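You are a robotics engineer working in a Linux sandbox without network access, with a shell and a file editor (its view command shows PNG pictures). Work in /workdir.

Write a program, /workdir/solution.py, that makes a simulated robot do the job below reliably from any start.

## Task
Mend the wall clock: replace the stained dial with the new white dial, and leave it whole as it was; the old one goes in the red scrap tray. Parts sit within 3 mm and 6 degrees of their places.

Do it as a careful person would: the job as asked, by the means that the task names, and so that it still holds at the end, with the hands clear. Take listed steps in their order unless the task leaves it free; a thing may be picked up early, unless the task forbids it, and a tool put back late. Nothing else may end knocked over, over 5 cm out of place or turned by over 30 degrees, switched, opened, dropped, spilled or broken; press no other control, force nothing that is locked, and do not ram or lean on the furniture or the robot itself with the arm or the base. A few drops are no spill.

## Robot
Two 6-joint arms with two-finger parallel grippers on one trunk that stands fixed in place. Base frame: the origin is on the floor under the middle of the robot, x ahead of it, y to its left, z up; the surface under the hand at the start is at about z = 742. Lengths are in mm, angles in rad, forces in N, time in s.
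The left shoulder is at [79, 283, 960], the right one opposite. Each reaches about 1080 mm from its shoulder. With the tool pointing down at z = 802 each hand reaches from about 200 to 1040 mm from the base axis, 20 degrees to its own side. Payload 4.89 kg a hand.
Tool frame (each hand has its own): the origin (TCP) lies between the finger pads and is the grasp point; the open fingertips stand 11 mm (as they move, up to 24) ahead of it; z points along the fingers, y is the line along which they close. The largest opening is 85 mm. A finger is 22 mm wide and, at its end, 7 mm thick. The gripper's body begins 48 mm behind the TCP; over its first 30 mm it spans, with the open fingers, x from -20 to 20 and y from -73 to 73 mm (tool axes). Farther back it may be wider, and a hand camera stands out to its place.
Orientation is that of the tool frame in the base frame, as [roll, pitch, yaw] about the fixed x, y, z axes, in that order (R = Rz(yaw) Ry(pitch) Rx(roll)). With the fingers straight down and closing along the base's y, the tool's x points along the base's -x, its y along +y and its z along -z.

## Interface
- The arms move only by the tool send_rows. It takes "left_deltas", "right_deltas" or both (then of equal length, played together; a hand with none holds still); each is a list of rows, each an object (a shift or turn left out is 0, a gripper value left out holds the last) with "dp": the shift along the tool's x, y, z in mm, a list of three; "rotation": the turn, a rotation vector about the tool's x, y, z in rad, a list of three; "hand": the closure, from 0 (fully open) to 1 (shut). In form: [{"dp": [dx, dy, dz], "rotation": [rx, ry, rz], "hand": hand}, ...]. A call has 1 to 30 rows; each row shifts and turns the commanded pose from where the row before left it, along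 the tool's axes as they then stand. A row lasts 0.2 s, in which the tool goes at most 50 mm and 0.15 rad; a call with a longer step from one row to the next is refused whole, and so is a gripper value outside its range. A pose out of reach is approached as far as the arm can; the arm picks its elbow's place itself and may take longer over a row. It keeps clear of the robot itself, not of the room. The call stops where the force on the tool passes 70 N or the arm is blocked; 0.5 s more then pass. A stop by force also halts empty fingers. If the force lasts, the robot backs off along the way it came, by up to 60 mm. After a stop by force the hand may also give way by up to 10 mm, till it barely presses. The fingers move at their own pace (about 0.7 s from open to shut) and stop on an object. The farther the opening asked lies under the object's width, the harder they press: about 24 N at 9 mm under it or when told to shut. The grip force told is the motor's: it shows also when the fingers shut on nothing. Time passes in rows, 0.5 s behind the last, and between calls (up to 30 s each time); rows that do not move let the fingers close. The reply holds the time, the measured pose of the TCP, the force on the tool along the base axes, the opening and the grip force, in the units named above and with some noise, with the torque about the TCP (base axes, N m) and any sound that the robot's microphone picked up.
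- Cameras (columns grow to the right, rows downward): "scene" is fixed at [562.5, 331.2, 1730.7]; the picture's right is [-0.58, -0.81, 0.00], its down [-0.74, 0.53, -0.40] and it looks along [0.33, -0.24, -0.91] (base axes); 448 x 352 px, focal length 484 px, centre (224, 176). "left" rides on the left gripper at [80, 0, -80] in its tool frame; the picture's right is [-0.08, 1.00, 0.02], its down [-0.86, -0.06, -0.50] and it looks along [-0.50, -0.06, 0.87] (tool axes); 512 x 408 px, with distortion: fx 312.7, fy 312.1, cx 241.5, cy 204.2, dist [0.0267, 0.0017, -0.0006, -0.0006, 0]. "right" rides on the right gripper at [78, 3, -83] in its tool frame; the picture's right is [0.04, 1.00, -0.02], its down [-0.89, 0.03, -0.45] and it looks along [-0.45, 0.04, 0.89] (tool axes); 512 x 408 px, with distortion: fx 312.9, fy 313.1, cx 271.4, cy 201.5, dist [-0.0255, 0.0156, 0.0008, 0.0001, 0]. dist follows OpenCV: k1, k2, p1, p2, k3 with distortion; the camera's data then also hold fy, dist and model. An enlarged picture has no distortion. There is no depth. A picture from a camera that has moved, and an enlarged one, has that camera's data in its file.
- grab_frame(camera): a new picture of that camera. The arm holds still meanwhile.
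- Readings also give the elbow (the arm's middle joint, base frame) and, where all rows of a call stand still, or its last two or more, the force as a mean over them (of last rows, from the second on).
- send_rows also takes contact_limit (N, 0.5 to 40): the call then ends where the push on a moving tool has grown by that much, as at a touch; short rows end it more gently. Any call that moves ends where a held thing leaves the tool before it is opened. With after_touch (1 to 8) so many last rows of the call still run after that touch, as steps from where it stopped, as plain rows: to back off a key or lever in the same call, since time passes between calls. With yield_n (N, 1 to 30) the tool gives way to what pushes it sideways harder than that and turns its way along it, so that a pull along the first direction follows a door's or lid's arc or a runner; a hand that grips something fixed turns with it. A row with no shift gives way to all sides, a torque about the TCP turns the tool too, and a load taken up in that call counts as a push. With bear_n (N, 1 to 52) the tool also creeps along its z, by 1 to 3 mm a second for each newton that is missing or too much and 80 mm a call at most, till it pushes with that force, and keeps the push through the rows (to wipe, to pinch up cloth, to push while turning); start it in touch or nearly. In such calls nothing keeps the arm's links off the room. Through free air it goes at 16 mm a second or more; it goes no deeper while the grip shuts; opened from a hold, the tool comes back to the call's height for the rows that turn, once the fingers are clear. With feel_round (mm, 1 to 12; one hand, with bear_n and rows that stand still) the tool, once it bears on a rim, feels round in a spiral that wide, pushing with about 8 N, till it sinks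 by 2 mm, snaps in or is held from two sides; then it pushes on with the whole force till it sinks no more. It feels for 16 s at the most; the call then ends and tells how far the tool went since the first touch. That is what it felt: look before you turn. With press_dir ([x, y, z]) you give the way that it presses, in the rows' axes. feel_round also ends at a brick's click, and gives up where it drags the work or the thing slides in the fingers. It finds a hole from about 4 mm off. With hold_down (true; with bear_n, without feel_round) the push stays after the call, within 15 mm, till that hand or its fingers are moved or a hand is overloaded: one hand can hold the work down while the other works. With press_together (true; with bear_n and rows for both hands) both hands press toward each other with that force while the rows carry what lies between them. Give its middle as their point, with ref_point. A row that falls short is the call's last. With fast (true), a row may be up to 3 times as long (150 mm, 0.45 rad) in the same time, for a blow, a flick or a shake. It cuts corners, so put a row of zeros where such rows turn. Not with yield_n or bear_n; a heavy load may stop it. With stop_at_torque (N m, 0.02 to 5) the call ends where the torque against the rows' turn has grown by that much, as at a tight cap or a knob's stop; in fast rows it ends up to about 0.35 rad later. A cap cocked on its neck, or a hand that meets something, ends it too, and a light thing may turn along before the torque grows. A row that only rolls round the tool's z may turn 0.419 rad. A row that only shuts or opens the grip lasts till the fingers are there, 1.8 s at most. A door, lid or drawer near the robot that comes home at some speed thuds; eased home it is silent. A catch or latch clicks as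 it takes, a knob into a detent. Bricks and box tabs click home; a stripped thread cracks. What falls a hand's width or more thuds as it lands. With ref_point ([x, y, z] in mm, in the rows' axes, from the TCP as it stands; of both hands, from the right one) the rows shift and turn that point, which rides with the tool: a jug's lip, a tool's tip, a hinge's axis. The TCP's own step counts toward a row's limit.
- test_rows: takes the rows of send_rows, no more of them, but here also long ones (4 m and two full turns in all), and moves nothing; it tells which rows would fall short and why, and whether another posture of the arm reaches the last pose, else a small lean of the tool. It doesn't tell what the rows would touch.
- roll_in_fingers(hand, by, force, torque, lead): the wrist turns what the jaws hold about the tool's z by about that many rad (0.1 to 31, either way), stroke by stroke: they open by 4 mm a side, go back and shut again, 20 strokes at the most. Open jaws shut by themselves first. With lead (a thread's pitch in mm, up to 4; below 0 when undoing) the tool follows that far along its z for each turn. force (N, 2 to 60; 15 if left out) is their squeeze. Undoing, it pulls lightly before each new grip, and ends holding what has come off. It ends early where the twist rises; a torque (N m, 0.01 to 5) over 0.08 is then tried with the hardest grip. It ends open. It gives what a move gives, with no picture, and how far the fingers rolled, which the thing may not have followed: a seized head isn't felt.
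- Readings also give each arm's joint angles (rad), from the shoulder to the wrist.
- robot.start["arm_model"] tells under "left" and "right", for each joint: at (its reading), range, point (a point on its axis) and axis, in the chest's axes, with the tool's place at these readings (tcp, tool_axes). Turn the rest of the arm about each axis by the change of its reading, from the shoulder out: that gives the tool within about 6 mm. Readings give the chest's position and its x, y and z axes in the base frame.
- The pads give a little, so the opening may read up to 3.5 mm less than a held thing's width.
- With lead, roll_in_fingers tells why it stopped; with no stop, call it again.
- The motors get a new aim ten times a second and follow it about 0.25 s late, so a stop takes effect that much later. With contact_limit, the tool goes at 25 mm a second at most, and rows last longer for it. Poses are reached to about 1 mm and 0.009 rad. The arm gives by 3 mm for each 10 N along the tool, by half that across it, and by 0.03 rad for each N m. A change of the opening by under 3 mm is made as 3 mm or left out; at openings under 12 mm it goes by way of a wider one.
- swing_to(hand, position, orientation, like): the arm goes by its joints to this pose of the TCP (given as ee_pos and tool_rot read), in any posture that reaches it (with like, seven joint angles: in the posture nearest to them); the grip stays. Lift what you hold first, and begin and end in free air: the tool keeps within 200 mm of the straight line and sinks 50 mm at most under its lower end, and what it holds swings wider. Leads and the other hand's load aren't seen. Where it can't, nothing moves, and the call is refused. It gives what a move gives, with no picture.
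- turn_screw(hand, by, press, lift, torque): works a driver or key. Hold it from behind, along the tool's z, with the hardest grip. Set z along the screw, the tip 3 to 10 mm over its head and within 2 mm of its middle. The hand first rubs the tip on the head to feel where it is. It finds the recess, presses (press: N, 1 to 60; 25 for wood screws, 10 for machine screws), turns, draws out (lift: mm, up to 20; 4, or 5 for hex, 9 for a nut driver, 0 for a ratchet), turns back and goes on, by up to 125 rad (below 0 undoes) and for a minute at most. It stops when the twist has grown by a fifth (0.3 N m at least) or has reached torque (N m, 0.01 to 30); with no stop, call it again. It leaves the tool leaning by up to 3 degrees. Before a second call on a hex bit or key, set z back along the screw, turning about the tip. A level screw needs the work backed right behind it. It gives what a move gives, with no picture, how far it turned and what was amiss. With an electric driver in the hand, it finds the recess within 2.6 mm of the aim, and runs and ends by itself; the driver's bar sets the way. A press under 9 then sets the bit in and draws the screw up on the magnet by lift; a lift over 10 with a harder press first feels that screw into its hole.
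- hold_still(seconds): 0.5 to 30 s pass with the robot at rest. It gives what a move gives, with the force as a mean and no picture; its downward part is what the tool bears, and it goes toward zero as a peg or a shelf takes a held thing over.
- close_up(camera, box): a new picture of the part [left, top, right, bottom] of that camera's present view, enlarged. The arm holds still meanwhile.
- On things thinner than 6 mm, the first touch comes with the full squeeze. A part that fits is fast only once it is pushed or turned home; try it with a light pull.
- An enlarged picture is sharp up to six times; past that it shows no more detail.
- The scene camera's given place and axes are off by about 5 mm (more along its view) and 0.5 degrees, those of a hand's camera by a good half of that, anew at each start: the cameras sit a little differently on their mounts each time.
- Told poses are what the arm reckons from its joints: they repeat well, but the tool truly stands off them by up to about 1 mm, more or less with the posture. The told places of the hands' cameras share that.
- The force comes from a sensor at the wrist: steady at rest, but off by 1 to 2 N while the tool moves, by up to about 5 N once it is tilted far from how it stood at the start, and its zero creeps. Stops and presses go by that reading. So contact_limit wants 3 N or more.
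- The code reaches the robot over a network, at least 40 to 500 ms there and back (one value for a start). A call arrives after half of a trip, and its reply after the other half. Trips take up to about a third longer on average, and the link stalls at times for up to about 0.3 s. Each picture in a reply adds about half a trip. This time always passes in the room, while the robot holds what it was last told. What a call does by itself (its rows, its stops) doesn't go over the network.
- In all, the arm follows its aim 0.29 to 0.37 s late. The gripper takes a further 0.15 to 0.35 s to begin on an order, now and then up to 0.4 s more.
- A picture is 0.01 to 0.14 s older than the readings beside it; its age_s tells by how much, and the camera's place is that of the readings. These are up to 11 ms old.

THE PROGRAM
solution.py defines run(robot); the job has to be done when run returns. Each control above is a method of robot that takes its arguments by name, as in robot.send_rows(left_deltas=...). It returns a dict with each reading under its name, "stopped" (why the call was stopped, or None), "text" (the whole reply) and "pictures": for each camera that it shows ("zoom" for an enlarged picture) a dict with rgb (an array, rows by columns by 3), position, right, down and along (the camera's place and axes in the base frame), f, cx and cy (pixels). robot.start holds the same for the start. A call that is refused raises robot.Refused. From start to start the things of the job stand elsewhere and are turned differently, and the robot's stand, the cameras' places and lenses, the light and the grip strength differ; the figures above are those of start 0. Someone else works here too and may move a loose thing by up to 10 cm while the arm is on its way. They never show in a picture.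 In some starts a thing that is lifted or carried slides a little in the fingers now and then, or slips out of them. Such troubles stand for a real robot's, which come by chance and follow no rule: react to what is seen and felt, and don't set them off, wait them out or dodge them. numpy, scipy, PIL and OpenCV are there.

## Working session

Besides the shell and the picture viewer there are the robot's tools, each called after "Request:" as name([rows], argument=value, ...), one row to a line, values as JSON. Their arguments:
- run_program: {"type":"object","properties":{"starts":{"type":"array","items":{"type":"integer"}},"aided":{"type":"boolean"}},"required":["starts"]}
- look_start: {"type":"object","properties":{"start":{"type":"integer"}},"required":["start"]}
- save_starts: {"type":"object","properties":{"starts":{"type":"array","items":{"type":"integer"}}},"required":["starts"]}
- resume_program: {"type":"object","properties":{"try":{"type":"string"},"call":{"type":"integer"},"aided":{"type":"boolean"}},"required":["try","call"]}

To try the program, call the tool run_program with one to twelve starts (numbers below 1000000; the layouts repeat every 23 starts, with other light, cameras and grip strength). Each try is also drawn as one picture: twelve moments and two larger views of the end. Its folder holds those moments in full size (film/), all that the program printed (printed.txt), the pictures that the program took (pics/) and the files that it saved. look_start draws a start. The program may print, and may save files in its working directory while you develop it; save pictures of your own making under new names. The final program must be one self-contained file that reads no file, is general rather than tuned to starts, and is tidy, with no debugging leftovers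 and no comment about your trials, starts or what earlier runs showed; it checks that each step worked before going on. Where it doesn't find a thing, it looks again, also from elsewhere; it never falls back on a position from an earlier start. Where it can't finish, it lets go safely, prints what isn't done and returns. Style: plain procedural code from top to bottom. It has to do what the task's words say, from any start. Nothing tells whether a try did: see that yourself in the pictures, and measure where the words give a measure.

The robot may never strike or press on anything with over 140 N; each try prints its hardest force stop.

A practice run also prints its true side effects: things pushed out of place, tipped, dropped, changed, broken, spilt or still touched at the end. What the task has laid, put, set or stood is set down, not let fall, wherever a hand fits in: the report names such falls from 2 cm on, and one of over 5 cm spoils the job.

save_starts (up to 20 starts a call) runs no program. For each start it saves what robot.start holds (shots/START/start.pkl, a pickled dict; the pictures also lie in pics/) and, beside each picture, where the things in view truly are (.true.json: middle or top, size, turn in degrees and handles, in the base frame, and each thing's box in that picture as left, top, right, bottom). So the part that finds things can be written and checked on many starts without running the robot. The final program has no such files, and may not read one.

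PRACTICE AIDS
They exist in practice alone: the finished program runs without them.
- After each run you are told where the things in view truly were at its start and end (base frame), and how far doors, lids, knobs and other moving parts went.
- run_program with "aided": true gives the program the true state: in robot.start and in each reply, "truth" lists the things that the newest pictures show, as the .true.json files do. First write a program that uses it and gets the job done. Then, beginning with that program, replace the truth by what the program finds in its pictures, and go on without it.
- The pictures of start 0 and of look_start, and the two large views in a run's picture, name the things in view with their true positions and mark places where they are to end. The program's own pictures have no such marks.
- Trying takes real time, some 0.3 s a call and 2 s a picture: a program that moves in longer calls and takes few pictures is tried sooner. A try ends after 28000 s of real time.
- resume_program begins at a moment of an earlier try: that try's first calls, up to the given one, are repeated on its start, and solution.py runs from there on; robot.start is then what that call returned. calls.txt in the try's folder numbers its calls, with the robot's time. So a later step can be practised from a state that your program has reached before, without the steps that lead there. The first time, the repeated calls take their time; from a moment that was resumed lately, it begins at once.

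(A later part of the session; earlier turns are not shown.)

Request:
run_program(starts=[161,162,163,164,165,166,167,168,169,170,171,172])

```text
start 161: the program ran to its end; ended at 576 s after 283 calls; force stops 0; side effects: none; picture: runs/053_start161/film.png
truly, at the start (base frame, mm): clock case middle [869.0, 41.0, 775.0], turned -99.0 degrees; white dial middle [885.0, -181.0, 750.0], turned 91.0 degrees; hour hand middle [852.0, 30.0, 784.0], turned 171.0 degrees; minute hand middle [878.0, 40.0, 794.0], turned -99.0 degrees; brass hand cap middle [854.0, 44.0, 808.0], turned -99.0 degrees; cream bezel middle [854.0, 44.0, 786.0], turned -99.0 degrees; stained dial middle [859.0, 43.0, 784.0], turned -99.0 degrees; scrap top [914.0, 304.0, 746.0], turned -104.0 degrees; green paint sample middle [648.0, -467.0, 761.0], turned -127.0 degrees; fern stamp middle [794.0, -415.0, 754.0], turned -44.0 degrees
truly, at the end (base frame, mm): clock case middle [869.0, 41.0, 775.0], turned -99.0 degrees; white dial middle [859.0, 44.0, 784.0], turned -99.0 degrees; hour hand middle [852.0, 30.0, 784.0], turned 171.0 degrees; minute hand middle [877.0, 40.0, 794.0], turned -99.0 degrees; brass hand cap middle [854.0, 44.0, 808.0], turned -98.0 degrees; cream bezel middle [854.0, 44.0, 786.0], turned -100.0 degrees; stained dial middle [920.0, 315.0, 754.0], turned -64.0 degrees; scrap top [914.0, 304.0, 746.0], turned -104.0 degrees
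The clock is mended and the stained dial lies in the tray.

start 162: the program ran to its end; ended at 550 s after 270 calls; force stops 0; side effects: none; picture: runs/053_start162/film.png
truly, at the start (base frame, mm): clock case middle [904.0, 160.0, 774.0], turned -110.0 degrees; white dial middle [896.0, 497.0, 749.0], turned 150.0 degrees; hour hand middle [885.0, 151.0, 782.0], turned 160.0 degrees; minute hand middle [912.0, 157.0, 793.0], turned -110.0 degrees; brass hand cap middle [890.0, 165.0, 806.0], turned -110.0 degrees; cream bezel middle [890.0, 165.0, 785.0], turned -110.0 degrees; stained dial middle [894.0, 163.0, 782.0], turned -110.0 degrees; scrap top [875.0, -155.0, 745.0], turned -85.0 degrees; green paint sample middle [764.0, -296.0, 760.0], turned -60.0 degrees; red scrap tray middle [875.0, -155.0, 753.0], turned -85.0 degrees; blue paint sample middle [759.0, -453.0, 760.0], turned -102.0 degrees; fern stamp middle [904.0, -325.0, 753.0], turned 19.0 degrees
truly, at the end (base frame, mm): clock case middle [904.0, 159.0, 774.0], turned -110.0 degrees; white dial middle [894.0, 163.0, 782.0], turned -110.0 degrees; hour hand middle [885.0, 151.0, 782.0], turned 162.0 degrees; minute hand middle [912.0, 157.0, 793.0], turned -110.0 degrees; brass hand cap middle [889.0, 164.0, 806.0], turned -109.0 degrees; cream bezel middle [889.0, 164.0, 785.0], turned -111.0 degrees; stained dial middle [876.0, -156.0, 753.0], turned -55.0 degrees; scrap top [875.0, -155.0, 745.0], turned -85.0 degrees
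truly, parts that move: brown carton left bottom flap turns from 90 (shut) to 0 (open) degrees: 0 at the start, 0 to 0 on the way, 0 at the end; brown carton front bottom flap turns from 90 (shut) to 0 (open) degrees: 0 at the start, 0 to 0 on the way, 0 at the end
The clock is mended and the stained dial lies in the tray.

start 163: the program ran to its end; ended at 494 s after 267 calls; force stops 0; side effects: none; picture: runs/053_start163/film.png
truly, at the start (base frame, mm): clock case middle [835.0, -49.0, 777.0], turned -99.0 degrees; white dial middle [767.0, -277.0, 755.0], turned 170.0 degrees; hour hand middle [819.0, -60.0, 786.0], turned 171.0 degrees; minute hand middle [843.0, -51.0, 795.0], turned -99.0 degrees; brass hand cap middle [821.0, -47.0, 808.0], turned -99.0 degrees; cream bezel middle [821.0, -47.0, 788.0], turned -99.0 degrees; stained dial middle [825.0, -48.0, 786.0], turned -99.0 degrees; scrap top [943.0, 232.0, 751.0], turned -94.0 degrees; green paint sample middle [617.0, -455.0, 769.0], turned -136.0 degrees
truly, at the end (base frame, mm): clock case middle [836.0, -50.0, 777.0], turned -99.0 degrees; white dial middle [826.0, -48.0, 786.0], turned -99.0 degrees; hour hand middle [820.0, -61.0, 786.0], turned 170.0 degrees; minute hand middle [843.0, -51.0, 795.0], turned -99.0 degrees; brass hand cap middle [822.0, -48.0, 809.0], turned -100.0 degrees; cream bezel middle [822.0, -48.0, 788.0], turned -100.0 degrees; stained dial middle [945.0, 240.0, 759.0], turned -84.0 degrees; scrap top [943.0, 232.0, 751.0], turned -94.0 degrees; green paint sample middle [617.0, -455.0, 769.0], turned -136.0 degrees
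The clock is mended and the stained dial lies in the tray.

start 164: the program ran to its end; ended at 571 s after 277 calls; force stops 0; side effects: none; picture: runs/053_start164/film.png
truly, at the start (base frame, mm): clock case middle [862.0, 135.0, 761.0], turned -116.0 degrees; white dial middle [844.0, -112.0, 738.0], turned -142.0 degrees; hour hand middle [843.0, 130.0, 769.0], turned 154.0 degrees; minute hand middle [869.0, 132.0, 779.0], turned -116.0 degrees; brass hand cap middle [849.0, 141.0, 791.0], turned -116.0 degrees; cream bezel middle [849.0, 141.0, 771.0], turned -116.0 degrees; stained dial middle [853.0, 139.0, 769.0], turned -116.0 degrees; scrap top [912.0, 439.0, 735.0], turned -96.0 degrees; green paint sample middle [744.0, -295.0, 752.0], turned -30.0 degrees
truly, at the end (base frame, mm): clock case middle [862.0, 134.0, 761.0], turned -116.0 degrees; white dial middle [853.0, 138.0, 769.0], turned -116.0 degrees; hour hand middle [844.0, 128.0, 769.0], turned 155.0 degrees; minute hand middle [869.0, 130.0, 779.0], turned -116.0 degrees; brass hand cap middle [849.0, 140.0, 791.0], turned -116.0 degrees; cream bezel middle [849.0, 140.0, 771.0], turned -120.0 degrees; stained dial middle [917.0, 452.0, 742.0], turned -66.0 degrees; scrap top [912.0, 439.0, 735.0], turned -96.0 degrees
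The clock is mended and the stained dial lies in the tray.

start 165: the program ran to its end; ended at 686 s after 309 calls; force stops 0; side effects: none; picture: runs/053_start165/film.png
truly, at the start (base frame, mm): clock case middle [856.0, 131.0, 772.0], turned -82.0 degrees; white dial middle [905.0, -155.0, 747.0], turned 100.0 degrees; hour hand middle [843.0, 115.0, 781.0], turned -172.0 degrees; minute hand middle [864.0, 132.0, 792.0], turned -82.0 degrees; brass hand cap middle [841.0, 129.0, 806.0], turned -82.0 degrees; cream bezel middle [841.0, 129.0, 783.0], turned -82.0 degrees; stained dial middle [845.0, 129.0, 781.0], turned -82.0 degrees; scrap top [909.0, 462.0, 743.0], turned -98.0 degrees; green paint sample middle [749.0, -346.0, 760.0], turned -74.0 degrees; red scrap tray middle [909.0, 462.0, 751.0], turned -98.0 degrees
truly, at the end (base frame, mm): clock case middle [854.0, 131.0, 772.0], turned -81.0 degrees; white dial middle [844.0, 130.0, 781.0], turned -82.0 degrees; hour hand middle [841.0, 115.0, 781.0], turned -172.0 degrees; minute hand middle [862.0, 132.0, 792.0], turned -82.0 degrees; brass hand cap middle [839.0, 129.0, 806.0], turned -81.0 degrees; cream bezel middle [839.0, 129.0, 783.0], turned -81.0 degrees; stained dial middle [916.0, 477.0, 751.0], turned -59.0 degrees; scrap top [909.0, 462.0, 743.0], turned -98.0 degrees
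truly, parts that move: brown carton left wall turns from 90 (shut) to 0 (open) degrees: 2 at the start, 2 to 2 on the way, 2 at the end; brown carton left bottom flap turns from 90 (shut) to 0 (open) degrees: 0 at the start, 0 to 0 on the way, 0 at the end
Setback: the fingers missed the hour hand
The clock is mended and the stained dial lies in the tray.

start 166: the program ran to its end; ended at 556 s after 284 calls; force stops 0; side effects: none; picture: runs/053_start166/film.png
truly, at the start (base frame, mm): clock case middle [782.0, 162.0, 766.0], turned -100.0 degrees; white dial middle [986.0, -15.0, 744.0], turned 113.0 degrees; hour hand middle [766.0, 152.0, 774.0], turned 170.0 degrees; minute hand middle [789.0, 161.0, 784.0], turned -100.0 degrees; brass hand cap middle [769.0, 165.0, 796.0], turned -100.0 degrees; cream bezel middle [769.0, 165.0, 776.0], turned -100.0 degrees; stained dial middle [773.0, 164.0, 774.0], turned -100.0 degrees; scrap top [787.0, 432.0, 740.0], turned -116.0 degrees; red scrap tray middle [787.0, 432.0, 748.0], turned -116.0 degrees; green paint sample middle [717.0, -319.0, 757.0], turned -76.0 degrees; blue paint sample middle [728.0, -414.0, 757.0], turned -42.0 degrees; fern stamp middle [861.0, -281.0, 749.0], turned -10.0 degrees
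truly, at the end (base frame, mm): clock case middle [782.0, 163.0, 766.0], turned -99.0 degrees; white dial middle [773.0, 164.0, 774.0], turned -99.0 degrees; hour hand middle [767.0, 152.0, 774.0], turned 171.0 degrees; minute hand middle [789.0, 162.0, 784.0], turned -99.0 degrees; brass hand cap middle [769.0, 165.0, 796.0], turned -100.0 degrees; cream bezel middle [769.0, 165.0, 776.0], turned -99.0 degrees; stained dial middle [796.0, 441.0, 748.0], turned -78.0 degrees; scrap top [787.0, 432.0, 740.0], turned -116.0 degrees
The clock is mended and the stained dial lies in the tray.

start 167: the program ran to its end; ended at 568 s after 314 calls; force stops 0; side effects: none; picture: runs/053_start167/film.png
truly, at the start (base frame, mm): clock case middle [817.0, 121.0, 763.0], turned -94.0 degrees; white dial middle [831.0, -143.0, 739.0], turned 54.0 degrees; hour hand middle [802.0, 109.0, 771.0], turned 176.0 degrees; minute hand middle [825.0, 121.0, 781.0], turned -94.0 degrees; brass hand cap middle [803.0, 122.0, 794.0], turned -94.0 degrees; cream bezel middle [803.0, 122.0, 773.0], turned -94.0 degrees; stained dial middle [807.0, 122.0, 771.0], turned -94.0 degrees; scrap top [861.0, 385.0, 736.0], turned -76.0 degrees; green paint sample middle [725.0, -343.0, 752.0], turned -35.0 degrees; red scrap tray middle [861.0, 385.0, 745.0], turned -76.0 degrees
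truly, at the end (base frame, mm): clock case middle [817.0, 120.0, 763.0], turned -94.0 degrees; white dial middle [807.0, 120.0, 771.0], turned -94.0 degrees; hour hand middle [802.0, 108.0, 771.0], turned 176.0 degrees; minute hand middle [824.0, 120.0, 781.0], turned -93.0 degrees; brass hand cap middle [802.0, 121.0, 794.0], turned -92.0 degrees; cream bezel middle [802.0, 121.0, 773.0], turned -95.0 degrees; stained dial middle [858.0, 394.0, 744.0], turned -66.0 degrees; scrap top [861.0, 385.0, 736.0], turned -76.0 degrees
truly, parts that move: brown carton left bottom flap turns from 90 (shut) to 0 (open) degrees: 0 at the start, 0 to 0 on the way, 0 at the end; brown carton left top flap turns from 90 (shut) to 0 (open) degrees: 0 at the start, 0 to 0 on the way, 0 at the end; brown carton left wall turns from 90 (shut) to 0 (open) degrees: 2 at the start, 2 to 2 on the way, 2 at the end
Setback: the fingers missed the white dial
The clock is mended and the stained dial lies in the tray.

start 168: the program ran to its end; ended at 568 s after 302 calls; force stops 0; side effects: none; picture: runs/053_start168/film.png
truly, at the start (base frame, mm): clock case middle [863.0, 170.0, 774.0], turned -82.0 degrees; white dial middle [960.0, -95.0, 749.0], turned -52.0 degrees; hour hand middle [849.0, 153.0, 783.0], turned -172.0 degrees; minute hand middle [871.0, 171.0, 794.0], turned -82.0 degrees; brass hand cap middle [847.0, 167.0, 808.0], turned -82.0 degrees; cream bezel middle [847.0, 167.0, 785.0], turned -82.0 degrees; stained dial middle [852.0, 168.0, 783.0], turned -82.0 degrees; scrap top [889.0, 409.0, 744.0], turned -95.0 degrees
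truly, at the end (base frame, mm): clock case middle [860.0, 168.0, 774.0], turned -81.0 degrees; white dial middle [849.0, 167.0, 783.0], turned -80.0 degrees; hour hand middle [848.0, 151.0, 783.0], turned -170.0 degrees; minute hand middle [868.0, 170.0, 794.0], turned -80.0 degrees; brass hand cap middle [845.0, 166.0, 808.0], turned -81.0 degrees; cream bezel middle [845.0, 166.0, 785.0], turned -81.0 degrees; stained dial middle [895.0, 414.0, 752.0], turned -55.0 degrees; scrap top [889.0, 409.0, 744.0], turned -95.0 degrees
Setback: the fingers missed the hour hand
The clock is mended and the stained dial lies in the tray.

start 169: the program ran to its end; ended at 597 s after 277 calls; force stops 0; side effects: none; picture: runs/053_start169/film.png
truly, at the start (base frame, mm): clock case middle [818.0, 169.0, 768.0], turned -96.0 degrees; white dial middle [881.0, -100.0, 743.0], turned 30.0 degrees; hour hand middle [801.0, 156.0, 777.0], turned 174.0 degrees; minute hand middle [826.0, 168.0, 788.0], turned -96.0 degrees; brass hand cap middle [803.0, 170.0, 802.0], turned -96.0 degrees; cream bezel middle [803.0, 170.0, 779.0], turned -96.0 degrees; stained dial middle [807.0, 170.0, 777.0], turned -96.0 degrees; scrap top [842.0, 459.0, 739.0], turned -80.0 degrees; green paint sample middle [718.0, -333.0, 757.0], turned -35.0 degrees
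truly, at the end (base frame, mm): clock case middle [817.0, 169.0, 768.0], turned -95.0 degrees; white dial middle [806.0, 169.0, 777.0], turned -94.0 degrees; hour hand middle [800.0, 156.0, 777.0], turned 176.0 degrees; minute hand middle [825.0, 168.0, 788.0], turned -94.0 degrees; brass hand cap middle [801.0, 170.0, 802.0], turned -95.0 degrees; cream bezel middle [801.0, 170.0, 779.0], turned -95.0 degrees; stained dial middle [839.0, 471.0, 747.0], turned -70.0 degrees; scrap top [842.0, 459.0, 739.0], turned -80.0 degrees
The clock is mended and the stained dial lies in the tray.

start 170: the program ran to its end; ended at 562 s after 269 calls; force stops 0; side effects: none; picture: runs/053_start170/film.png
truly, at the start (base frame, mm): clock case middle [752.0, 225.0, 779.0], turned -86.0 degrees; white dial middle [862.0, 33.0, 755.0], turned -141.0 degrees; hour hand middle [738.0, 211.0, 787.0], turned -176.0 degrees; minute hand middle [760.0, 226.0, 797.0], turned -86.0 degrees; brass hand cap middle [737.0, 224.0, 810.0], turned -86.0 degrees; cream bezel middle [737.0, 224.0, 789.0], turned -86.0 degrees; stained dial middle [742.0, 224.0, 787.0], turned -86.0 degrees; scrap top [807.0, 468.0, 751.0], turned -87.0 degrees; red scrap tray middle [807.0, 468.0, 760.0], turned -87.0 degrees; green paint sample middle [735.0, -187.0, 766.0], turned -47.0 degrees; fern stamp middle [845.0, -180.0, 760.0], turned -6.0 degrees
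truly, at the end (base frame, mm): clock case middle [752.0, 224.0, 779.0], turned -86.0 degrees; white dial middle [742.0, 223.0, 787.0], turned -86.0 degrees; hour hand middle [738.0, 209.0, 787.0], turned -176.0 degrees; minute hand middle [760.0, 224.0, 797.0], turned -86.0 degrees; brass hand cap middle [737.0, 223.0, 810.0], turned -85.0 degrees; cream bezel middle [737.0, 223.0, 789.0], turned -87.0 degrees; stained dial middle [813.0, 478.0, 759.0], turned -47.0 degrees; scrap top [807.0, 468.0, 751.0], turned -87.0 degrees
Setback: the bezel did not come to stand at the right height
Setback: the bezel did not come to stand at the right height
The clock is mended and the stained dial lies in the tray.

start 171: the program ran to its end; ended at 489 s after 274 calls; force stops 0; side effects: none; picture: runs/053_start171/film.png
truly, at the start (base frame, mm): clock case middle [736.0, 257.0, 768.0], turned -76.0 degrees; white dial middle [974.0, 75.0, 746.0], turned 38.0 degrees; hour hand middle [725.0, 241.0, 777.0], turned -166.0 degrees; minute hand middle [743.0, 259.0, 786.0], turned -76.0 degrees; brass hand cap middle [722.0, 254.0, 798.0], turned -76.0 degrees; cream bezel middle [722.0, 254.0, 779.0], turned -76.0 degrees; stained dial middle [726.0, 255.0, 777.0], turned -76.0 degrees; scrap top [737.0, 553.0, 743.0], turned -89.0 degrees; green paint sample middle [719.0, -209.0, 759.0], turned -127.0 degrees; red scrap tray middle [737.0, 553.0, 751.0], turned -89.0 degrees; fern stamp middle [845.0, -175.0, 751.0], turned -14.0 degrees; blue paint sample middle [791.0, -342.0, 759.0], turned -99.0 degrees; dark wax puck middle [863.0, -319.0, 751.0], turned -44.0 degrees
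truly, at the end (base frame, mm): clock case middle [735.0, 257.0, 768.0], turned -76.0 degrees; white dial middle [726.0, 254.0, 777.0], turned -76.0 degrees; hour hand middle [725.0, 241.0, 777.0], turned -166.0 degrees; minute hand middle [742.0, 258.0, 786.0], turned -76.0 degrees; brass hand cap middle [721.0, 254.0, 798.0], turned -76.0 degrees; cream bezel middle [721.0, 254.0, 779.0], turned -78.0 degrees; stained dial middle [740.0, 565.0, 750.0], turned -50.0 degrees; scrap top [737.0, 553.0, 743.0], turned -89.0 degrees
The clock is mended and the stained dial lies in the tray.

start 172: the program ran to its end; ended at 664 s after 347 calls; force stops 0; side effects: none; picture: runs/053_start172/film.png
truly, at the start (base frame, mm): clock case middle [820.0, 248.0, 779.0], turned -75.0 degrees; white dial middle [752.0, -31.0, 755.0], turned 128.0 degrees; hour hand middle [809.0, 232.0, 787.0], turned -165.0 degrees; minute hand middle [828.0, 250.0, 797.0], turned -75.0 degrees; brass hand cap middle [806.0, 245.0, 810.0], turned -75.0 degrees; cream bezel middle [806.0, 245.0, 789.0], turned -75.0 degrees; stained dial middle [810.0, 246.0, 787.0], turned -75.0 degrees; scrap top [775.0, 489.0, 751.0], turned -99.0 degrees; green paint sample middle [678.0, -217.0, 769.0], turned -69.0 degrees; red scrap tray middle [775.0, 489.0, 760.0], turned -99.0 degrees; blue paint sample middle [638.0, -334.0, 769.0], turned -66.0 degrees
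truly, at the end (base frame, mm): clock case middle [819.0, 249.0, 779.0], turned -75.0 degrees; white dial middle [810.0, 247.0, 787.0], turned -74.0 degrees; hour hand middle [809.0, 232.0, 787.0], turned -165.0 degrees; minute hand middle [827.0, 250.0, 797.0], turned -76.0 degrees; brass hand cap middle [805.0, 245.0, 810.0], turned -74.0 degrees; cream bezel middle [805.0, 245.0, 789.0], turned -75.0 degrees; stained dial middle [781.0, 500.0, 759.0], turned -49.0 degrees; scrap top [775.0, 489.0, 751.0], turned -99.0 degrees; green paint sample middle [678.0, -217.0, 769.0], turned -69.0 degrees; blue paint sample middle [638.0, -334.0, 769.0], turned -66.0 degrees
truly, parts that move: brown carton left wall turns from 90 (shut) to 0 (open) degrees: 2 at the start, 2 to 2 on the way, 2 at the end
Setback: stopped in row 3 (left hand): the held thing left the tool; the commanded pose is now the measured one
Setback: the cap did not go down to its seat
The clock is mended and the stained dial lies in the tray.
```

View /workdir/runs/053_start172/film.png

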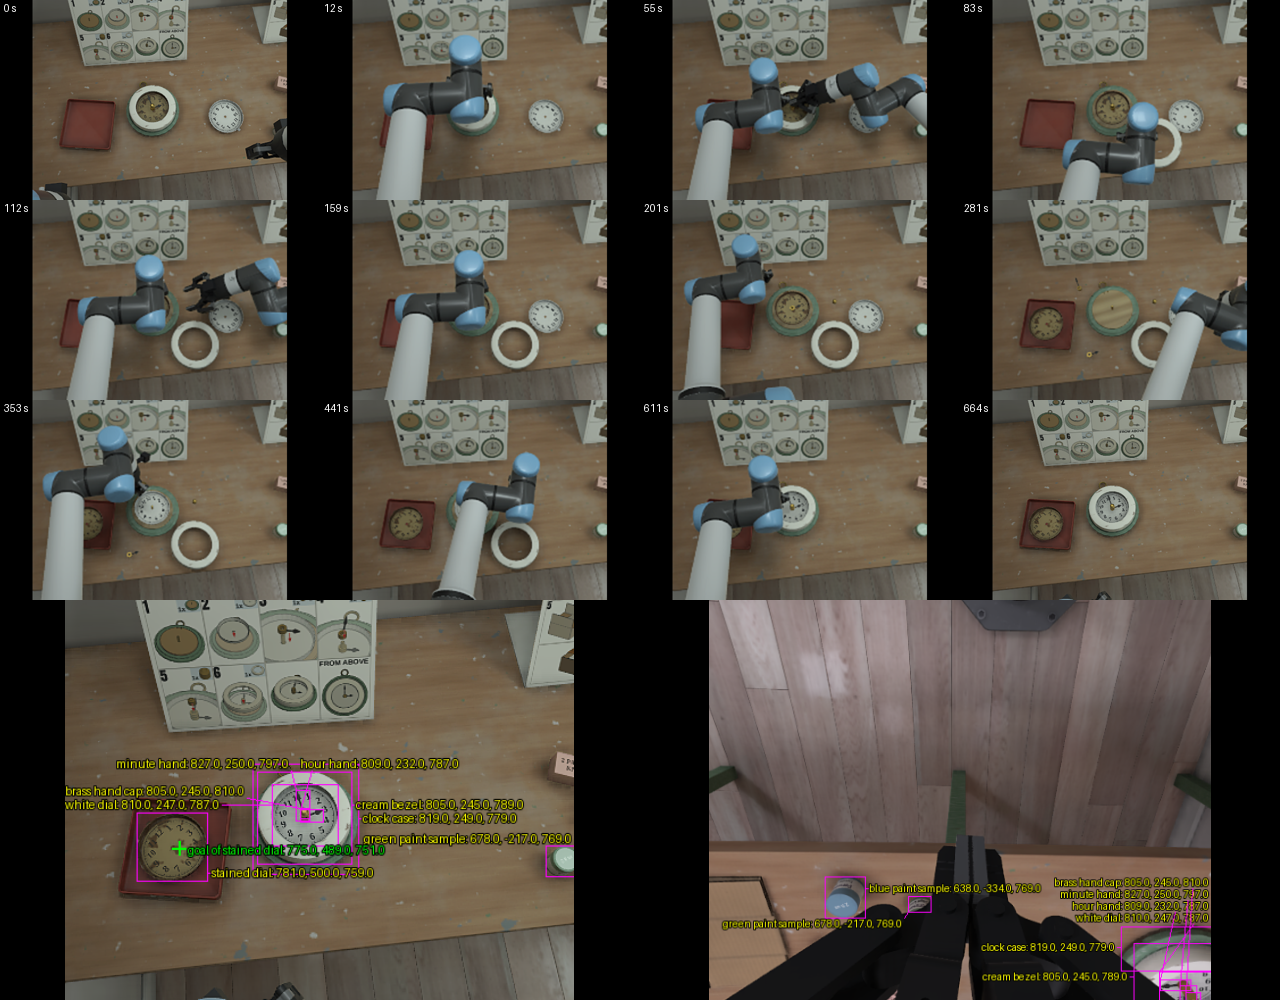

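```bash
cd /workdir; ls runs/053_start172 runs/053_start172/pics | head -20; grep -n -i -E "left the tool|snap|thud|click|crack" runs/053_start172/calls.txt | cut -c1-260; echo; for s in 161 162 163 164 165 166 167 168 169 170 171 172; do echo -n "$s: "; grep -c -i "snap" runs/053_start$s/calls.txt; done; head -5 runs/053_start170/calls.txt | cut -c1-300
```

```text
runs/053_start172:
calls.txt
film
film.png
pics
printed.txt
solution.py

runs/053_start172/pics:
000_left.json
000_left.png
000_right.json
000_right.png
000_scene.json
000_scene.png
001_scene.json
001_scene.png
005_left.json
005_left.png
006_right.json

161: 0
162: 0
163: 0
164: 0
165: 0
166: 0
167: 0
168: 0
169: 0
170: 0
171: 0
172: 0
1 0.2 s grab_frame
2 3.4 s send_rows
3 6.0 s send_rows
4 6.2 s grab_frame
5 6.8 s grab_frame
```

```bash
cd /workdir && wc -l src/*.py && sed -n 1,420p src/80_task.py
```

```text
  101 src/10_base.py
  136 src/20_shapes.py
  282 src/30_vision.py
  153 src/40_map.py
  201 src/50_motion.py
  462 src/60_find.py
  194 src/70_plan.py
  451 src/80_task.py
 1980 total
# ---------------------------------------------------------------- handling parts

ARM_STIFFNESS = 2.2  # N per mm
# Ever harder pulls: the force that holds the clock down, and how far the pulling hand aims above its grip.
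BEZEL_PULLS = ((20, 5), (30, 9), (45, 14), (52, 20))
HUB_PULLS = ((20, 8), (20, 14), (28, 18), (38, 23), (48, 29), (52, 38))
# Sliding pads hold better at speed: ever brisker tugs (how far, mm a row) for a cap that the fingers slid off.
TUGS = ((25, 3), (60, 150), (100, 150))


def holding(w, hand):
    """Whether the fingers stand as far apart as the part in hand is wide."""
    gap = w.now[hand + "_finger_gap"]
    width = BULK[w.held][0][3] if abs(w.grip[2, 1]) > 0.7 else WIDTH[w.held]
    return 0.7 < gap < 8 if w.held in DIALS else abs(gap - width * w.scale) < 4


def height_over(w, hand, tool):
    """How far the hand now stands above a tool pose."""
    return w.now[hand + "_ee_pos"][2] - tool[2, 3]


def touch(w, hand, tool):
    """Lower the fingers till they touch, which should be at this pose."""
    move(w, hand, [raised(tool, HOVER)], 4, contact_limit=5)
    settle(w, hand, raised(tool, HOVER))
    if not follow(w, hand, [raised(tool, -7)], 1, contact_limit=4):
        raise Setback("the fingers did not meet the clock")


def bear(w, hand, force):
    """Press straight down with this force, till the hand is moved again."""
    send(w, hand, [{}] * 12, bear_n=force, press_dir=(-w.aim[hand][2, :3]).tolist(), hold_down=True)
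    w.aim[hand] = raised(tool_pose(w, hand), -w.now[hand + "_force"][2] / ARM_STIFFNESS)


def lend_hand(w, helper, tool, gap):
    """Bring the second hand's fingers to touch the clock beside the first."""
    aside, *rest_of_way = way_in(tool)
    move(w, helper, route(w, helper, aside, 85), 40, gap)
    move(w, helper, rest_of_way, 5, contact_limit=8)
    touch(w, helper, tool)


def withdraw(w, helper):
    """Take the second hand off the clock and aside. Fingers that spring back may stop a move, which then goes on."""
    if apart(w.aim[helper], w.rest[helper]) > 5:
        aside, back, over = way_in(raised(tool_pose(w, helper), 2))
        for pose, step in ((over, 3), (back, 10), (aside, 15)):
            for _ in range(3):
                if "left the tool" not in (follow(w, helper, [pose], step) or ""):
                    break
        w.aim[helper] = tool_pose(w, helper)
        rest(w, helper)


def pull_off(w, hand, name):
    """Pull the held part out of its catch, harder each time, while the other hand holds the clock down."""
    helper, start, slack = OTHER[hand], w.aim[hand], w.now[hand + "_force"][2]
    tools, costs, gap = steadying_poses(w, helper, name)
    tools, (costs,) = side_by_side(start[None], WIDTH[name], tools, costs, gap)
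    pulls = [(hold, stretch, 2) for hold, stretch in (HUB_PULLS if name in SMALL else BEZEL_PULLS)]
    if name == "cap" and name in w.stuck:
        pulls = [(52, *TUGS[:w.stuck.count(name)][-1])]
    # Open fingers give way under much more than their own grip force.
    hardest, free = max(20, w.now[hand + "_grasp_force"]) if gap else np.inf, False
    try:
        if not np.isfinite(costs.min()):
            raise Setback("the other hand cannot hold the clock down")
        lend_hand(w, helper, tools[costs.argmin()], gap)
        for hold, stretch, step in pulls:
            bear(w, helper, min(hold, hardest))
            stopped = follow(w, hand, [raised(start, stretch)], step, fast=step > 50)
            eased = height_over(w, hand, start) > 4 and slack - w.now[hand + "_force"][2] < 5
            free = "pop" in w.heard or (eased and holding(w, hand))
            if free or stopped:
                break
        if not free:
            w.stuck.append(name)
            raise Setback(f"the {name} did not come off")
    finally:
        if not free:
            follow(w, hand, [start if holding(w, hand) else w.aim[hand]], 2)
            set_gap(w, hand, opening(w, name))
        withdraw(w, helper)


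def ease_off(w, hand, name):
    """Lift the held part a little way up the post. If the dial comes along under it, both are put back."""
    move(w, hand, [raised(w.aim[hand], 12)], 0.7)
    if name in POINTERS and w.stack[0] in DIALS and dial_has_risen(w, look(w, hand), 11):
        w.stuck.append(name)
        raise Setback(f"the dial came up with the {name}")


def pick_up(w, name, goal):
    """Take a part and lift it clear. Returns the hand, and the goal and place that the grip was chosen for."""
    for _ in range(4):
        w.clutter[known_ground(w)] = 0
        hand, grip, next_goal, place = plan_move(w, name, goal)
        expected, was = w.pose[name] @ grip, whereabouts(w, name)
        travel(w, hand, raised(expected, 55), opening(w, name) + (16 if name in SMALL else 0))
        locate(w, hand, name)
        tool = w.pose[name] @ grip
        if whereabouts(w, name) != was:
            raise Setback(f"the {name} does not lie as it did")
        as_expected = apart(tool, expected) < 15 and np.linalg.norm(turn_of(inverse(tool) @ expected)) < 0.15
        if as_expected and np.isfinite(strain(w, hand, tool)):
            break
    else:
        raise Setback(f"the {name} was never where it had been seen")
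    if not np.allclose(w.aim[hand], raised(expected, 55)):
        travel(w, hand, raised(tool, 55), opening(w, name))
    move(w, hand, [raised(tool, 45), raised(tool, 20)], 10, opening(w, name))
    settle(w, hand, raised(tool, 20))
    if follow(w, hand, [tool], 4, contact_limit=5) and height_over(w, hand, tool) > 2.5:
        raise Setback(f"the fingers met something above the {name}")
    w.held, w.holder, w.heard = name, hand, ""
    set_gap(w, hand, 0)
    w.grip = inverse(w.pose[name]) @ tool_pose(w, hand)
    if not holding(w, hand):
        let_go(w, hand)
        if name in w.stack[len(w.fitted):] and w.setbacks > 1:
            w.lost = w.stack.pop()
        raise Setback(f"the fingers missed the {name}")
    if name in w.stack:
        if sits_fast(w, name):
            pull_off(w, hand, name)
        else:
            ease_off(w, hand, name)
        w.stack.remove(name)
        del w.fitted[len(w.stack):]
        move(w, hand, [raised(tool, max(height_over(w, hand, tool) + 2, post_top(w) + 8 - w.pose[name][2, 3]))], 4)
    else:
        move(w, hand, [raised(w.aim[hand], 20)], 4)
    return hand, next_goal, place


def post_top(w):
    return w.bench + 63 * w.scale


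def hover_pose(w, goal, place):
    """Where the tool holds a part for the last look before it goes down to its place."""
    return raised(place, post_top(w) + 24 - place[2, 3] if goal == "clock" else 45) @ w.grip


def look_past_load(w, hand, goal):
    """Measure how the held part sits. Returns the pictures, less what that part hides."""
    if not holding(w, hand):
        raise Setback(f"the {w.held} is no longer in the fingers")
    views = [look(w, hand)]
    post = apply(w.pose["case"], grid((-10, 10), (-10, 10), (45, 63)) * w.scale)
    if w.held in SMALL:
        points = corners_of(w, w.held, views[0].tool @ inverse(w.grip), 10)
        views.append(look_closely(w, hand, np.vstack([points, post]) if goal == "clock" else points))
    if not measure_grip(w, views[-1]) and goal == "clock":
        raise Setback(f"the {w.held} is not to be seen in the fingers")
    views = [behind(w, view, w.held) for view in views]
    if goal == "clock" and not w.stack and in_sight(w, views[0], w.pose["case"], NOON_MARKS) > 0.7:
        points = np.vstack([post, apply(w.pose["case"], NOON_MARKS[:, :3] * w.scale)])
        views.append(behind(w, look_closely(w, hand, points), w.held))
    return views


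def vantage(w, hand, view, above, goal):
    """A tool pose near `above` from which fingers and load, as this view shows them, hide least of the goal."""
    if goal == "tray":
        groups = [apply(w.pose["tray"], grid((-0.5, 0, 0.5), (-0.5, 0, 0.5), [1]) * [*w.tray_size, TRAY_RIM])] * 3
    else:
        landmarks = line(32 * UP, 66 * UP, 5), NOON_MARKS, circle(75, 32, 20)
        groups = [apply(w.pose["case"], edges[:, :3] * w.scale) for edges in landmarks]
    tools = scatter(above, 160, 20, (0, -0.6, 0.6), (0, 40, 80))
    cameras = inverse(tools @ inverse(view.tool) @ view.pose)
    clear = cv2.erode(view.clear, np.ones((21, 21)))
    hidden = sum(1 - sample(clear, pixels(view, apply(cameras, points))).mean(1) for points in groups)
    detour = (apart(tools, above) / 200 + apart(tools, w.aim[hand]) / 400 + (tools[:, 2, 3] - above[2, 3]) / 50
              + np.abs(wrap(yaw_of(tools) - yaw_of(above))))
    costs = strain(w, hand, tools, 0, terrain(w, [w.held])) + 5 * hidden + detour + (apart(tools, w.aim[hand]) < 15)
    return tools[costs.argmin()]


def line_up(w, hand, goal, place):
    """Bring the held part over its place, checking both by sight. Returns the place as it now is."""
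    name, host = w.held, {"clock": "case", "tray": "tray"}.get(goal)
    on_host = inverse(w.pose[host]) @ place if host else None
    goal_known, views = True, None
    if goal == "clock" and name in DIALS:
        goal_known, views = False, look_past_load(w, hand, None)
    for _ in range(7):
        above = hover_pose(w, goal, place)
        if not np.isfinite(strain(w, hand, place @ w.grip)):
            raise Setback(f"the {name} cannot be put there as it is held")
        travel(w, hand, above if goal_known else vantage(w, hand, views[0], above, goal))
        views = look_past_load(w, hand, goal)
        if host:
            goal_known = track_clock(w, views) if goal == "clock" else track_tray(w, views[0])
            place = w.pose[host] @ on_host
        change = inverse(w.aim[hand]) @ hover_pose(w, goal, place)
        if goal_known and within(change, 8, 0.15):
            return place
    raise Setback(f"the {name} could not be lined up with its place")


def fingertips_level(w, tool):
    """The height of the gripper's lowest point while it holds its part at this pose."""
    return apply(tool, gripper_points(WIDTH[w.held] * w.scale))[:, 2].min()


def let_go(w, hand):
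    """Open the fingers and draw them back."""
    name = w.held
    w.pose[name] = tool_pose(w, hand) @ inverse(w.grip)
    set_gap(w, hand, opening(w, name))
    w.held = None
    clear = w.aim[hand] @ frame((0, 0, -12))
    move(w, hand, [clear, raised(clear, 43)], 7)


def set_down(w, hand, goal, place):
    """Lower the held part till it stands on the bench or in the tray, and let go."""
    name, ground = w.held, w.bench + TRAY_FLOOR * (goal == "tray")
    tool = line_up(w, hand, goal, place) @ w.grip
    tool = raised(tool, max(0, ground - fingertips_level(w, tool)))
    move(w, hand, [raised(tool, 40)], 6)
    touched = (follow(w, hand, [raised(tool, 4)], 4, contact_limit=4)
               or follow(w, hand, [raised(tool, -6)], 0.8, contact_limit=3))
    if not touched or not holding(w, hand) or height_over(w, hand, tool) > 2.2 + w.setbacks + 2 * (name not in SMALL):
        w.bad_spots.append(place)
        raise Setback(f"the {name} did not come to stand at the right height")
    let_go(w, hand)
    pose = w.pose[name] if tilt_of(w.pose[name]) > 0.3 else level(place_of(w.pose[name]), yaw_of(w.pose[name]))
    w.pose[name] = raised(pose, ground - apply(pose, hull_of(w, name))[:, 2].min())
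    locate(w, hand, name)


def sits_true(w, name):
    """Whether a part is on its seat: sideways, in height, in tilt and, unless it is round, in turn."""
    off = inverse(seat_of(w, name)) @ w.pose[name]
    well_turned = name in CLICKING or abs(yaw_of(off)) < 0.06
    return np.hypot(*off[:2, 3]) < 2 and abs(off[2, 3]) < 2 and tilt_of(off) < 0.035 and well_turned


def inspect(w, hand, name):
    """Measure how the part last put on sits on the clock."""
    locate(w, hand, "case")
    shape, seat, view = clock_shape(w, name), seat_of(w, name), w.last_view[hand]
    if name in SMALL:
        view = look_closely(w, hand, corners_of(w, name, seat, 14))
        seeds = scatter(seat, 0, 1, np.arange(-0.6, 0.61, 0.04) if name in POINTERS else (0,), np.arange(0, 9))
        pose, mark = search(w, [view], shape, seeds, 1, [0.2, 0.2, 1, 0.005, 0.005, 0.04 * (name in POINTERS)], tries=2)
    else:
        pose, mark = search(w, [view], shape, scatter(seat, 4, 2), 2, [1, 1, 2, 0.03, 0.03, 0], tries=1)
    pose = confirmed(w, [view], name, pose, mark, FREE)
    if pose is None:
        w.lost = w.stack.pop()
        raise Setback(f"the {name} is not to be seen on the clock")
    w.pose[name] = pose
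    if not sits_true(w, name):
        raise Setback(f"the {name} does not sit true")


def press_home(w, hand, name):
    """Press on a part with shut fingers, harder each time, till it snaps in: on the bezel, from both sides at once."""
    helper, top = OTHER[hand], top_of(w, name)
    across = (70 * w.scale if name == "bezel" else 0) * heading(w.ahead + 1.2 * SIDE[hand])
    tools, costs = touches(w, hand, top + across, (-0.2, 0, 0.2, 0.4, 0.6))
    costs += np.abs(wrap(yaw_of(tools) - yaw_of(w.aim[hand]))) / 4
    if name == "bezel":
        others, pairs = side_by_side(tools, 0, *helping_touches(w, helper, top - across))
        costs += pairs.min(1)
    if not np.isfinite(costs.min()):
        raise Setback(f"the {name} is out of reach for pressing")
    tool = tools[costs.argmin()]
    travel(w, hand, raised(tool, 30), 0)
    try:
        touch(w, hand, tool)
        if name == "bezel":
            lend_hand(w, helper, others[pairs[costs.argmin()].argmin()], 0)
        for force in (6, 12, 20, 30, 40, 52):
            for presser in (HANDS if name == "bezel" else [hand]):
                bear(w, presser, force)
            if snapped(w):
                return
        follow(w, hand, [raised(w.aim[hand], -5)], 0.7)
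        if not snapped(w):
            raise Setback(f"the {name} did not snap in")
    finally:
        follow(w, hand, [raised(tool, 6)], 3)
        withdraw(w, helper)
        follow(w, hand, [raised(tool, 50)], 10)
        w.aim[hand] = tool_pose(w, hand)


def snapped(w):
    return "snap" in w.heard or "click" in w.heard


def lower_to_seat(w, hand, place):
    """Lower the held part over the post. Returns whether it came to bear at the height of its seat."""
    name, tool = w.held, place @ w.grip
    if fingertips_level(w, tool) < place[2, 3] + 0.3:
        raise Setback(f"the fingers reach below the {name}")
    entry = 9 if name == "bezel" else post_top(w) + 3 - place[2, 3]
    move(w, hand, [raised(tool, height_over(w, hand, tool) - 5)], 4)
    move(w, hand, [raised(tool, entry)], 4, contact_limit=6)
    settle(w, hand, raised(tool, entry))
    w.heard = ""
    if name in CLICKING:
        touched = follow(w, hand, [raised(tool, -7)], 0.8, contact_limit=8)
    else:
        touched = (all(follow(w, hand, [raised(tool, 2)], step, contact_limit=6) for step in (1.6, 0.8, 0.8))
                   or follow(w, hand, [raised(tool, -4)], 0.5, contact_limit=3))
    return touched and holding(w, hand) and abs(height_over(w, hand, tool)) < 2.5


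def mount(w, hand):
    """Put the held part on its seat, check how it sits, and press it home if it clicks on."""
    name = w.held
    for twist in (0, 0.03, -0.03):
        place = line_up(w, hand, "clock", seat_of(w, name) @ level((0, 0, 0), twist * (name in DIALS)))
        if lower_to_seat(w, hand, place):
            break
        move(w, hand, [hover_pose(w, "clock", place)], 3)
    else:
        raise Setback(f"the {name} did not go down to its seat")
    let_go(w, hand)
    w.pose[name] = seat_of(w, name)
    w.stack.append(name)
    inspect(w, hand, name)
    if name in CLICKING and not snapped(w):
        press_home(w, hand, name)
    w.fitted.append(name)


# ---------------------------------------------------------------- the job

def recover(w):
    """After a setback: put down whatever is still held, and find again whatever has gone missing."""
    hand, name = w.holder, w.held
    if name in w.stack and holding(w, hand):
        follow(w, hand, [w.pose[name] @ w.grip], 1, contact_limit=4)
        let_go(w, hand)
    elif name in w.stack:
        w.held = None
    elif name and holding(w, hand):
        places, costs = places_for(w, name, "bench", w.grip[None])
        costs = costs + reach_costs(w, hand, name, places @ w.grip)
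        set_down(w, hand, "bench", places[costs.argmin(), 0])
    elif name:
        w.pose[name], w.held, w.lost = tool_pose(w, hand) @ inverse(w.grip), None, name
    elif w.setbacks in (2, 4) and strays(w):
        w.lost = w.lost or strays(w)[0]
    if w.lost:
        if not find_again(w, hand or w.main, w.lost):
            raise Setback(f"the {w.lost} was not found")
        w.lost = None
    if not w.clock_known and not strays(w):
        locate(w, w.main, "case")


def strays(w):
    """The parts that lie neither on their seats nor flat on the ground, the topmost first."""
    return sorted((name for name in SEATS if whereabouts(w, name) == "astray"), key=lambda name: -w.pose[name][2, 3])


def steps_left(w):
    """What is still to be done as things now stand: pairs of a part and where it has to go."""
    good = 0
    while good < len(w.fitted) and sits_true(w, w.fitted[good]):
        good += 1
    off = strays(w) + w.stack[good:][::-1] + ["stained dial"] * (whereabouts(w, "stained dial") == "bench")
    if off == w.stack[good:] == MENDED[good:good + 1]:
        off = []
    removals = [(name, "tray" if name == "stained dial" else "bench") for name in off]
    return removals + [(name, "clock") for name in MENDED[good:]]


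def look_over(w):
    """A last look at the clock and into the tray."""
    for name in ("case", "stained dial"):
        spot = place_of(w.pose[name])
        hand = min(HANDS, key=lambda each: np.linalg.norm(spot - w.shoulder[each]))
        go_and_see(w, hand, spot, 240)
        locate(w, hand, name)
    locate(w, hand, "tray")


def mend(w):
    """Do step after step, each chosen anew from how things stand, and try again after setbacks."""
    for _ in range(50):
        try:
            if not w.stock_taken:
                take_stock(w)
            recover(w)
            for name, goal in steps_left(w)[:1]:
                hand, goal, place = pick_up(w, name, goal)
                if goal == "clock":
                    mount(w, hand)
                else:
                    set_down(w, hand, goal, place)
                w.setbacks = 0
            if not steps_left(w):
                look_over(w)
            if not steps_left(w):
                return
        except (Setback, w.robot.Refused, ValueError, cv2.error) as setback:
            print(f"Setback: {setback}")
            w.setbacks += 1
            if w.setbacks > 6:
                break
    raise Setback("there were too many setbacks")


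def stand_clear(w):
    """Put down what is still in the fingers, right where it is, and take both arms back."""
    if w.held and w.held not in w.stack:
        hand = w.holder
        follow(w, hand, [raised(w.aim[hand], w.bench - fingertips_level(w, w.aim[hand]))], 4, contact_limit=4)
        set_gap(w, hand, opening(w, w.held))
```

```bash
cd /workdir && awk '{printf "%s:%s:%s ", $1,$2,substr($4,1,2)} END{print ""}' runs/053_start172/calls.txt | fold -w 4000 | cut -c1700-; ls runs/053_start172/pics | grep png | tr '\n' ' '; echo; cat dev/ph2.py; cat build.sh
```

```text
4:292.6:se 145:294.3:se 146:296.4:se 147:296.5:gr 148:296.8:cl 149:301.1:se 150:301.3:gr 151:301.6:cl 152:307.0:se 153:307.2:gr 154:307.4:cl 155:311.8:se 156:312.0:gr 157:312.2:cl 158:317.2:se 159:317.4:gr 160:319.7:se 161:321.9:se 162:323.7:se 163:326.0:se 164:326.1:gr 165:328.1:se 166:333.9:se 167:334.1:gr 168:334.7:cl 169:337.5:se 170:337.6:gr 171:338.2:cl 172:339.8:se 173:341.8:se 174:346.9:se 175:349.2:se 176:350.7:se 177:353.3:se 178:353.5:gr 179:360.7:se 180:362.3:se 181:362.5:gr 182:362.9:cl 183:365.2:se 184:366.4:se 185:367.6:se 186:369.9:se 187:371.7:se 188:373.9:se 189:375.4:se 190:378.2:se 191:378.4:gr 192:378.7:cl 193:380.8:se 194:382.9:se 195:384.1:se 196:388.9:se 197:391.6:se 198:393.2:se 199:395.9:se 200:396.0:gr 201:396.5:cl 202:400.6:se 203:400.8:gr 204:401.2:cl 205:403.4:se 206:404.7:se 207:406.9:se 208:408.5:se 209:410.8:se 210:412.4:se 211:415.1:se 212:415.2:gr 213:415.5:cl 214:417.6:se 215:419.6:se 216:420.8:se 217:422.1:se 218:423.3:se 219:426.7:se 220:429.0:se 221:430.6:se 222:433.2:se 223:433.4:gr 224:433.9:cl 225:436.4:se 226:436.6:gr 227:437.0:cl 228:439.2:se 229:441.4:se 230:443.3:se 231:445.5:se 232:447.2:se 233:449.8:se 234:450.0:gr 235:450.2:cl 236:452.4:se 237:454.4:se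 238:457.9:se 239:460.8:se 240:462.0:se 241:462.2:gr 242:462.4:cl 243:464.5:se 244:466.6:se 245:470.0:se 246:472.8:se 247:474.1:se 248:474.2:gr 249:474.5:cl 250:476.5:se 251:478.6:se 252:482.0:se 253:484.8:se 254:487.7:se 255:487.8:gr 256:488.1:cl 257:489.8:se 258:492.8:se 259:495.4:se 260:497.0:se 261:499.7:se 262:499.8:gr 263:500.2:cl 264:502.5:se 265:502.7:gr 266:503.1:cl 267:505.3:se 268:507.5:se 269:509.4:se 270:511.6:se 271:513.2:se 272:515.9:se 273:516.0:gr 274:516.3:cl 275:518.4:se 276:520.5:se 277:521.7:se 278:525.2:se 279:528.0:se 280:529.3:se 281:529.4:gr 282:529.7:cl 283:531.8:se 284:533.6:se 285:534.8:se 286:536.0:se 287:540.3:se 288:542.0:se 289:544.6:se 290:544.8:gr 291:545.2:cl 292:547.5:se 293:550.0:se 294:551.2:se 295:552.4:se 296:553.7:se 297:555.8:se 298:559.0:se 299:562.2:se 300:565.5:se 301:568.7:se 302:571.9:se 303:574.8:se 304:576.8:se 305:578.9:se 306:579.1:gr 307:581.4:se 308:583.6:se 309:585.2:se 310:587.5:se 311:589.1:se 312:592.0:se 313:592.1:gr 314:594.1:se 315:597.6:se 316:601.5:se 317:603.2:se 318:605.8:se 319:606.0:gr 320:608.9:se 32

000_left.png 000_right.png 000_scene.png 001_scene.png 005_left.png 006_right.png 007_scene.png 010_left.png 012_left.png 015_left.png 017_left.png 020_scene.png 021_left.png 022_right.png 023_zoom.png 026_left.png 050_left.png 057_left.png 061_left.png 095_left.png 096_zoom.png 103_left.png 104_zoom.png 108_left.png 114_left.png 117_left.png 118_zoom.png 125_left.png 126_zoom.png 129_left.png 136_left.png 139_left.png 140_zoom.png 147_left.png 148_zoom.png 150_left.png 158_left.png 165_left.png 168_left.png 174_left.png 179_left.png 180_zoom.png 182_left.png 183_zoom.png 185_left.png 186_zoom.png 188_left.png 190_zoom.png 192_left.png 197_left.png 201_left.png 202_zoom.png 204_left.png 205_zoom.png 213_left.png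 216_left.png 217_zoom.png 227_left.png 228_zoom.png 237_left.png 238_zoom.png 240_left.png 241_zoom.png 249_left.png 250_zoom.png 261_left.png 262_zoom.png 264_left.png 265_zoom.png 273_left.png 274_zoom.png 280_left.png 281_zoom.png 288_left.png 289_zoom.png 295_left.png 296_zoom.png 303_left.png 304_zoom.png 306_left.png 307_zoom.png 314_left.png 315_zoom.png 323_left.png 324_zoom.png 332_left.png 333_zoom.png 350_left.png 357_left.png 363_left.png 386_left.png 387_left.png 389_left.png 390_left.png 391_left.png 
import numpy as np
from scipy.spatial.transform import Rotation as Ro
np.set_printoptions(precision=1,suppress=True)
def run(robot):
    S={'r':robot.start}; h=HAND
    def R(): return Ro.from_euler('xyz',S['r'][h+'_tool_rot']).as_matrix()
    def st(): r=S['r']; return f"{r[h+'_ee_pos']} F{r[h+'_force']} g{r[h+'_finger_gap']}/{r[h+'_grasp_force']} {(r['stopped'] or '')[27:60]}"
    def go(d=(0,0,0),rot=(0,0,0),n=1,still=2,**k):
        S['r']=robot.send_rows(**{h+'_deltas':[{'dp':(R().T@np.array(d)/n).tolist(),'rotation':(np.array(rot)/n).tolist()}]*n+[{}]*still},**k)
    def gap(g): S['r']=robot.send_rows(**{h+'_deltas':[{'hand':1-g/85},{},{}]})
    def show():
        T={t['name']:t for t in robot.grab_frame(camera=h)['truth']}
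        return {k[:7]:(T[k]['foot_top_z'],T[k]['tilt'],T[k]['yaw']) for k in('stained dial','hour hand') if k in T}
#!/bin/sh
cd /workdir
if [ "$1" = final ]; then cat src/*.py > solution.py; else cat src/*.py dev/hooks.py $1 > solution.py; fi
python3 -m pyflakes solution.py 2>/dev/null | head; python3 -c "compile(open('/workdir/solution.py').read(),'s','exec')"
```

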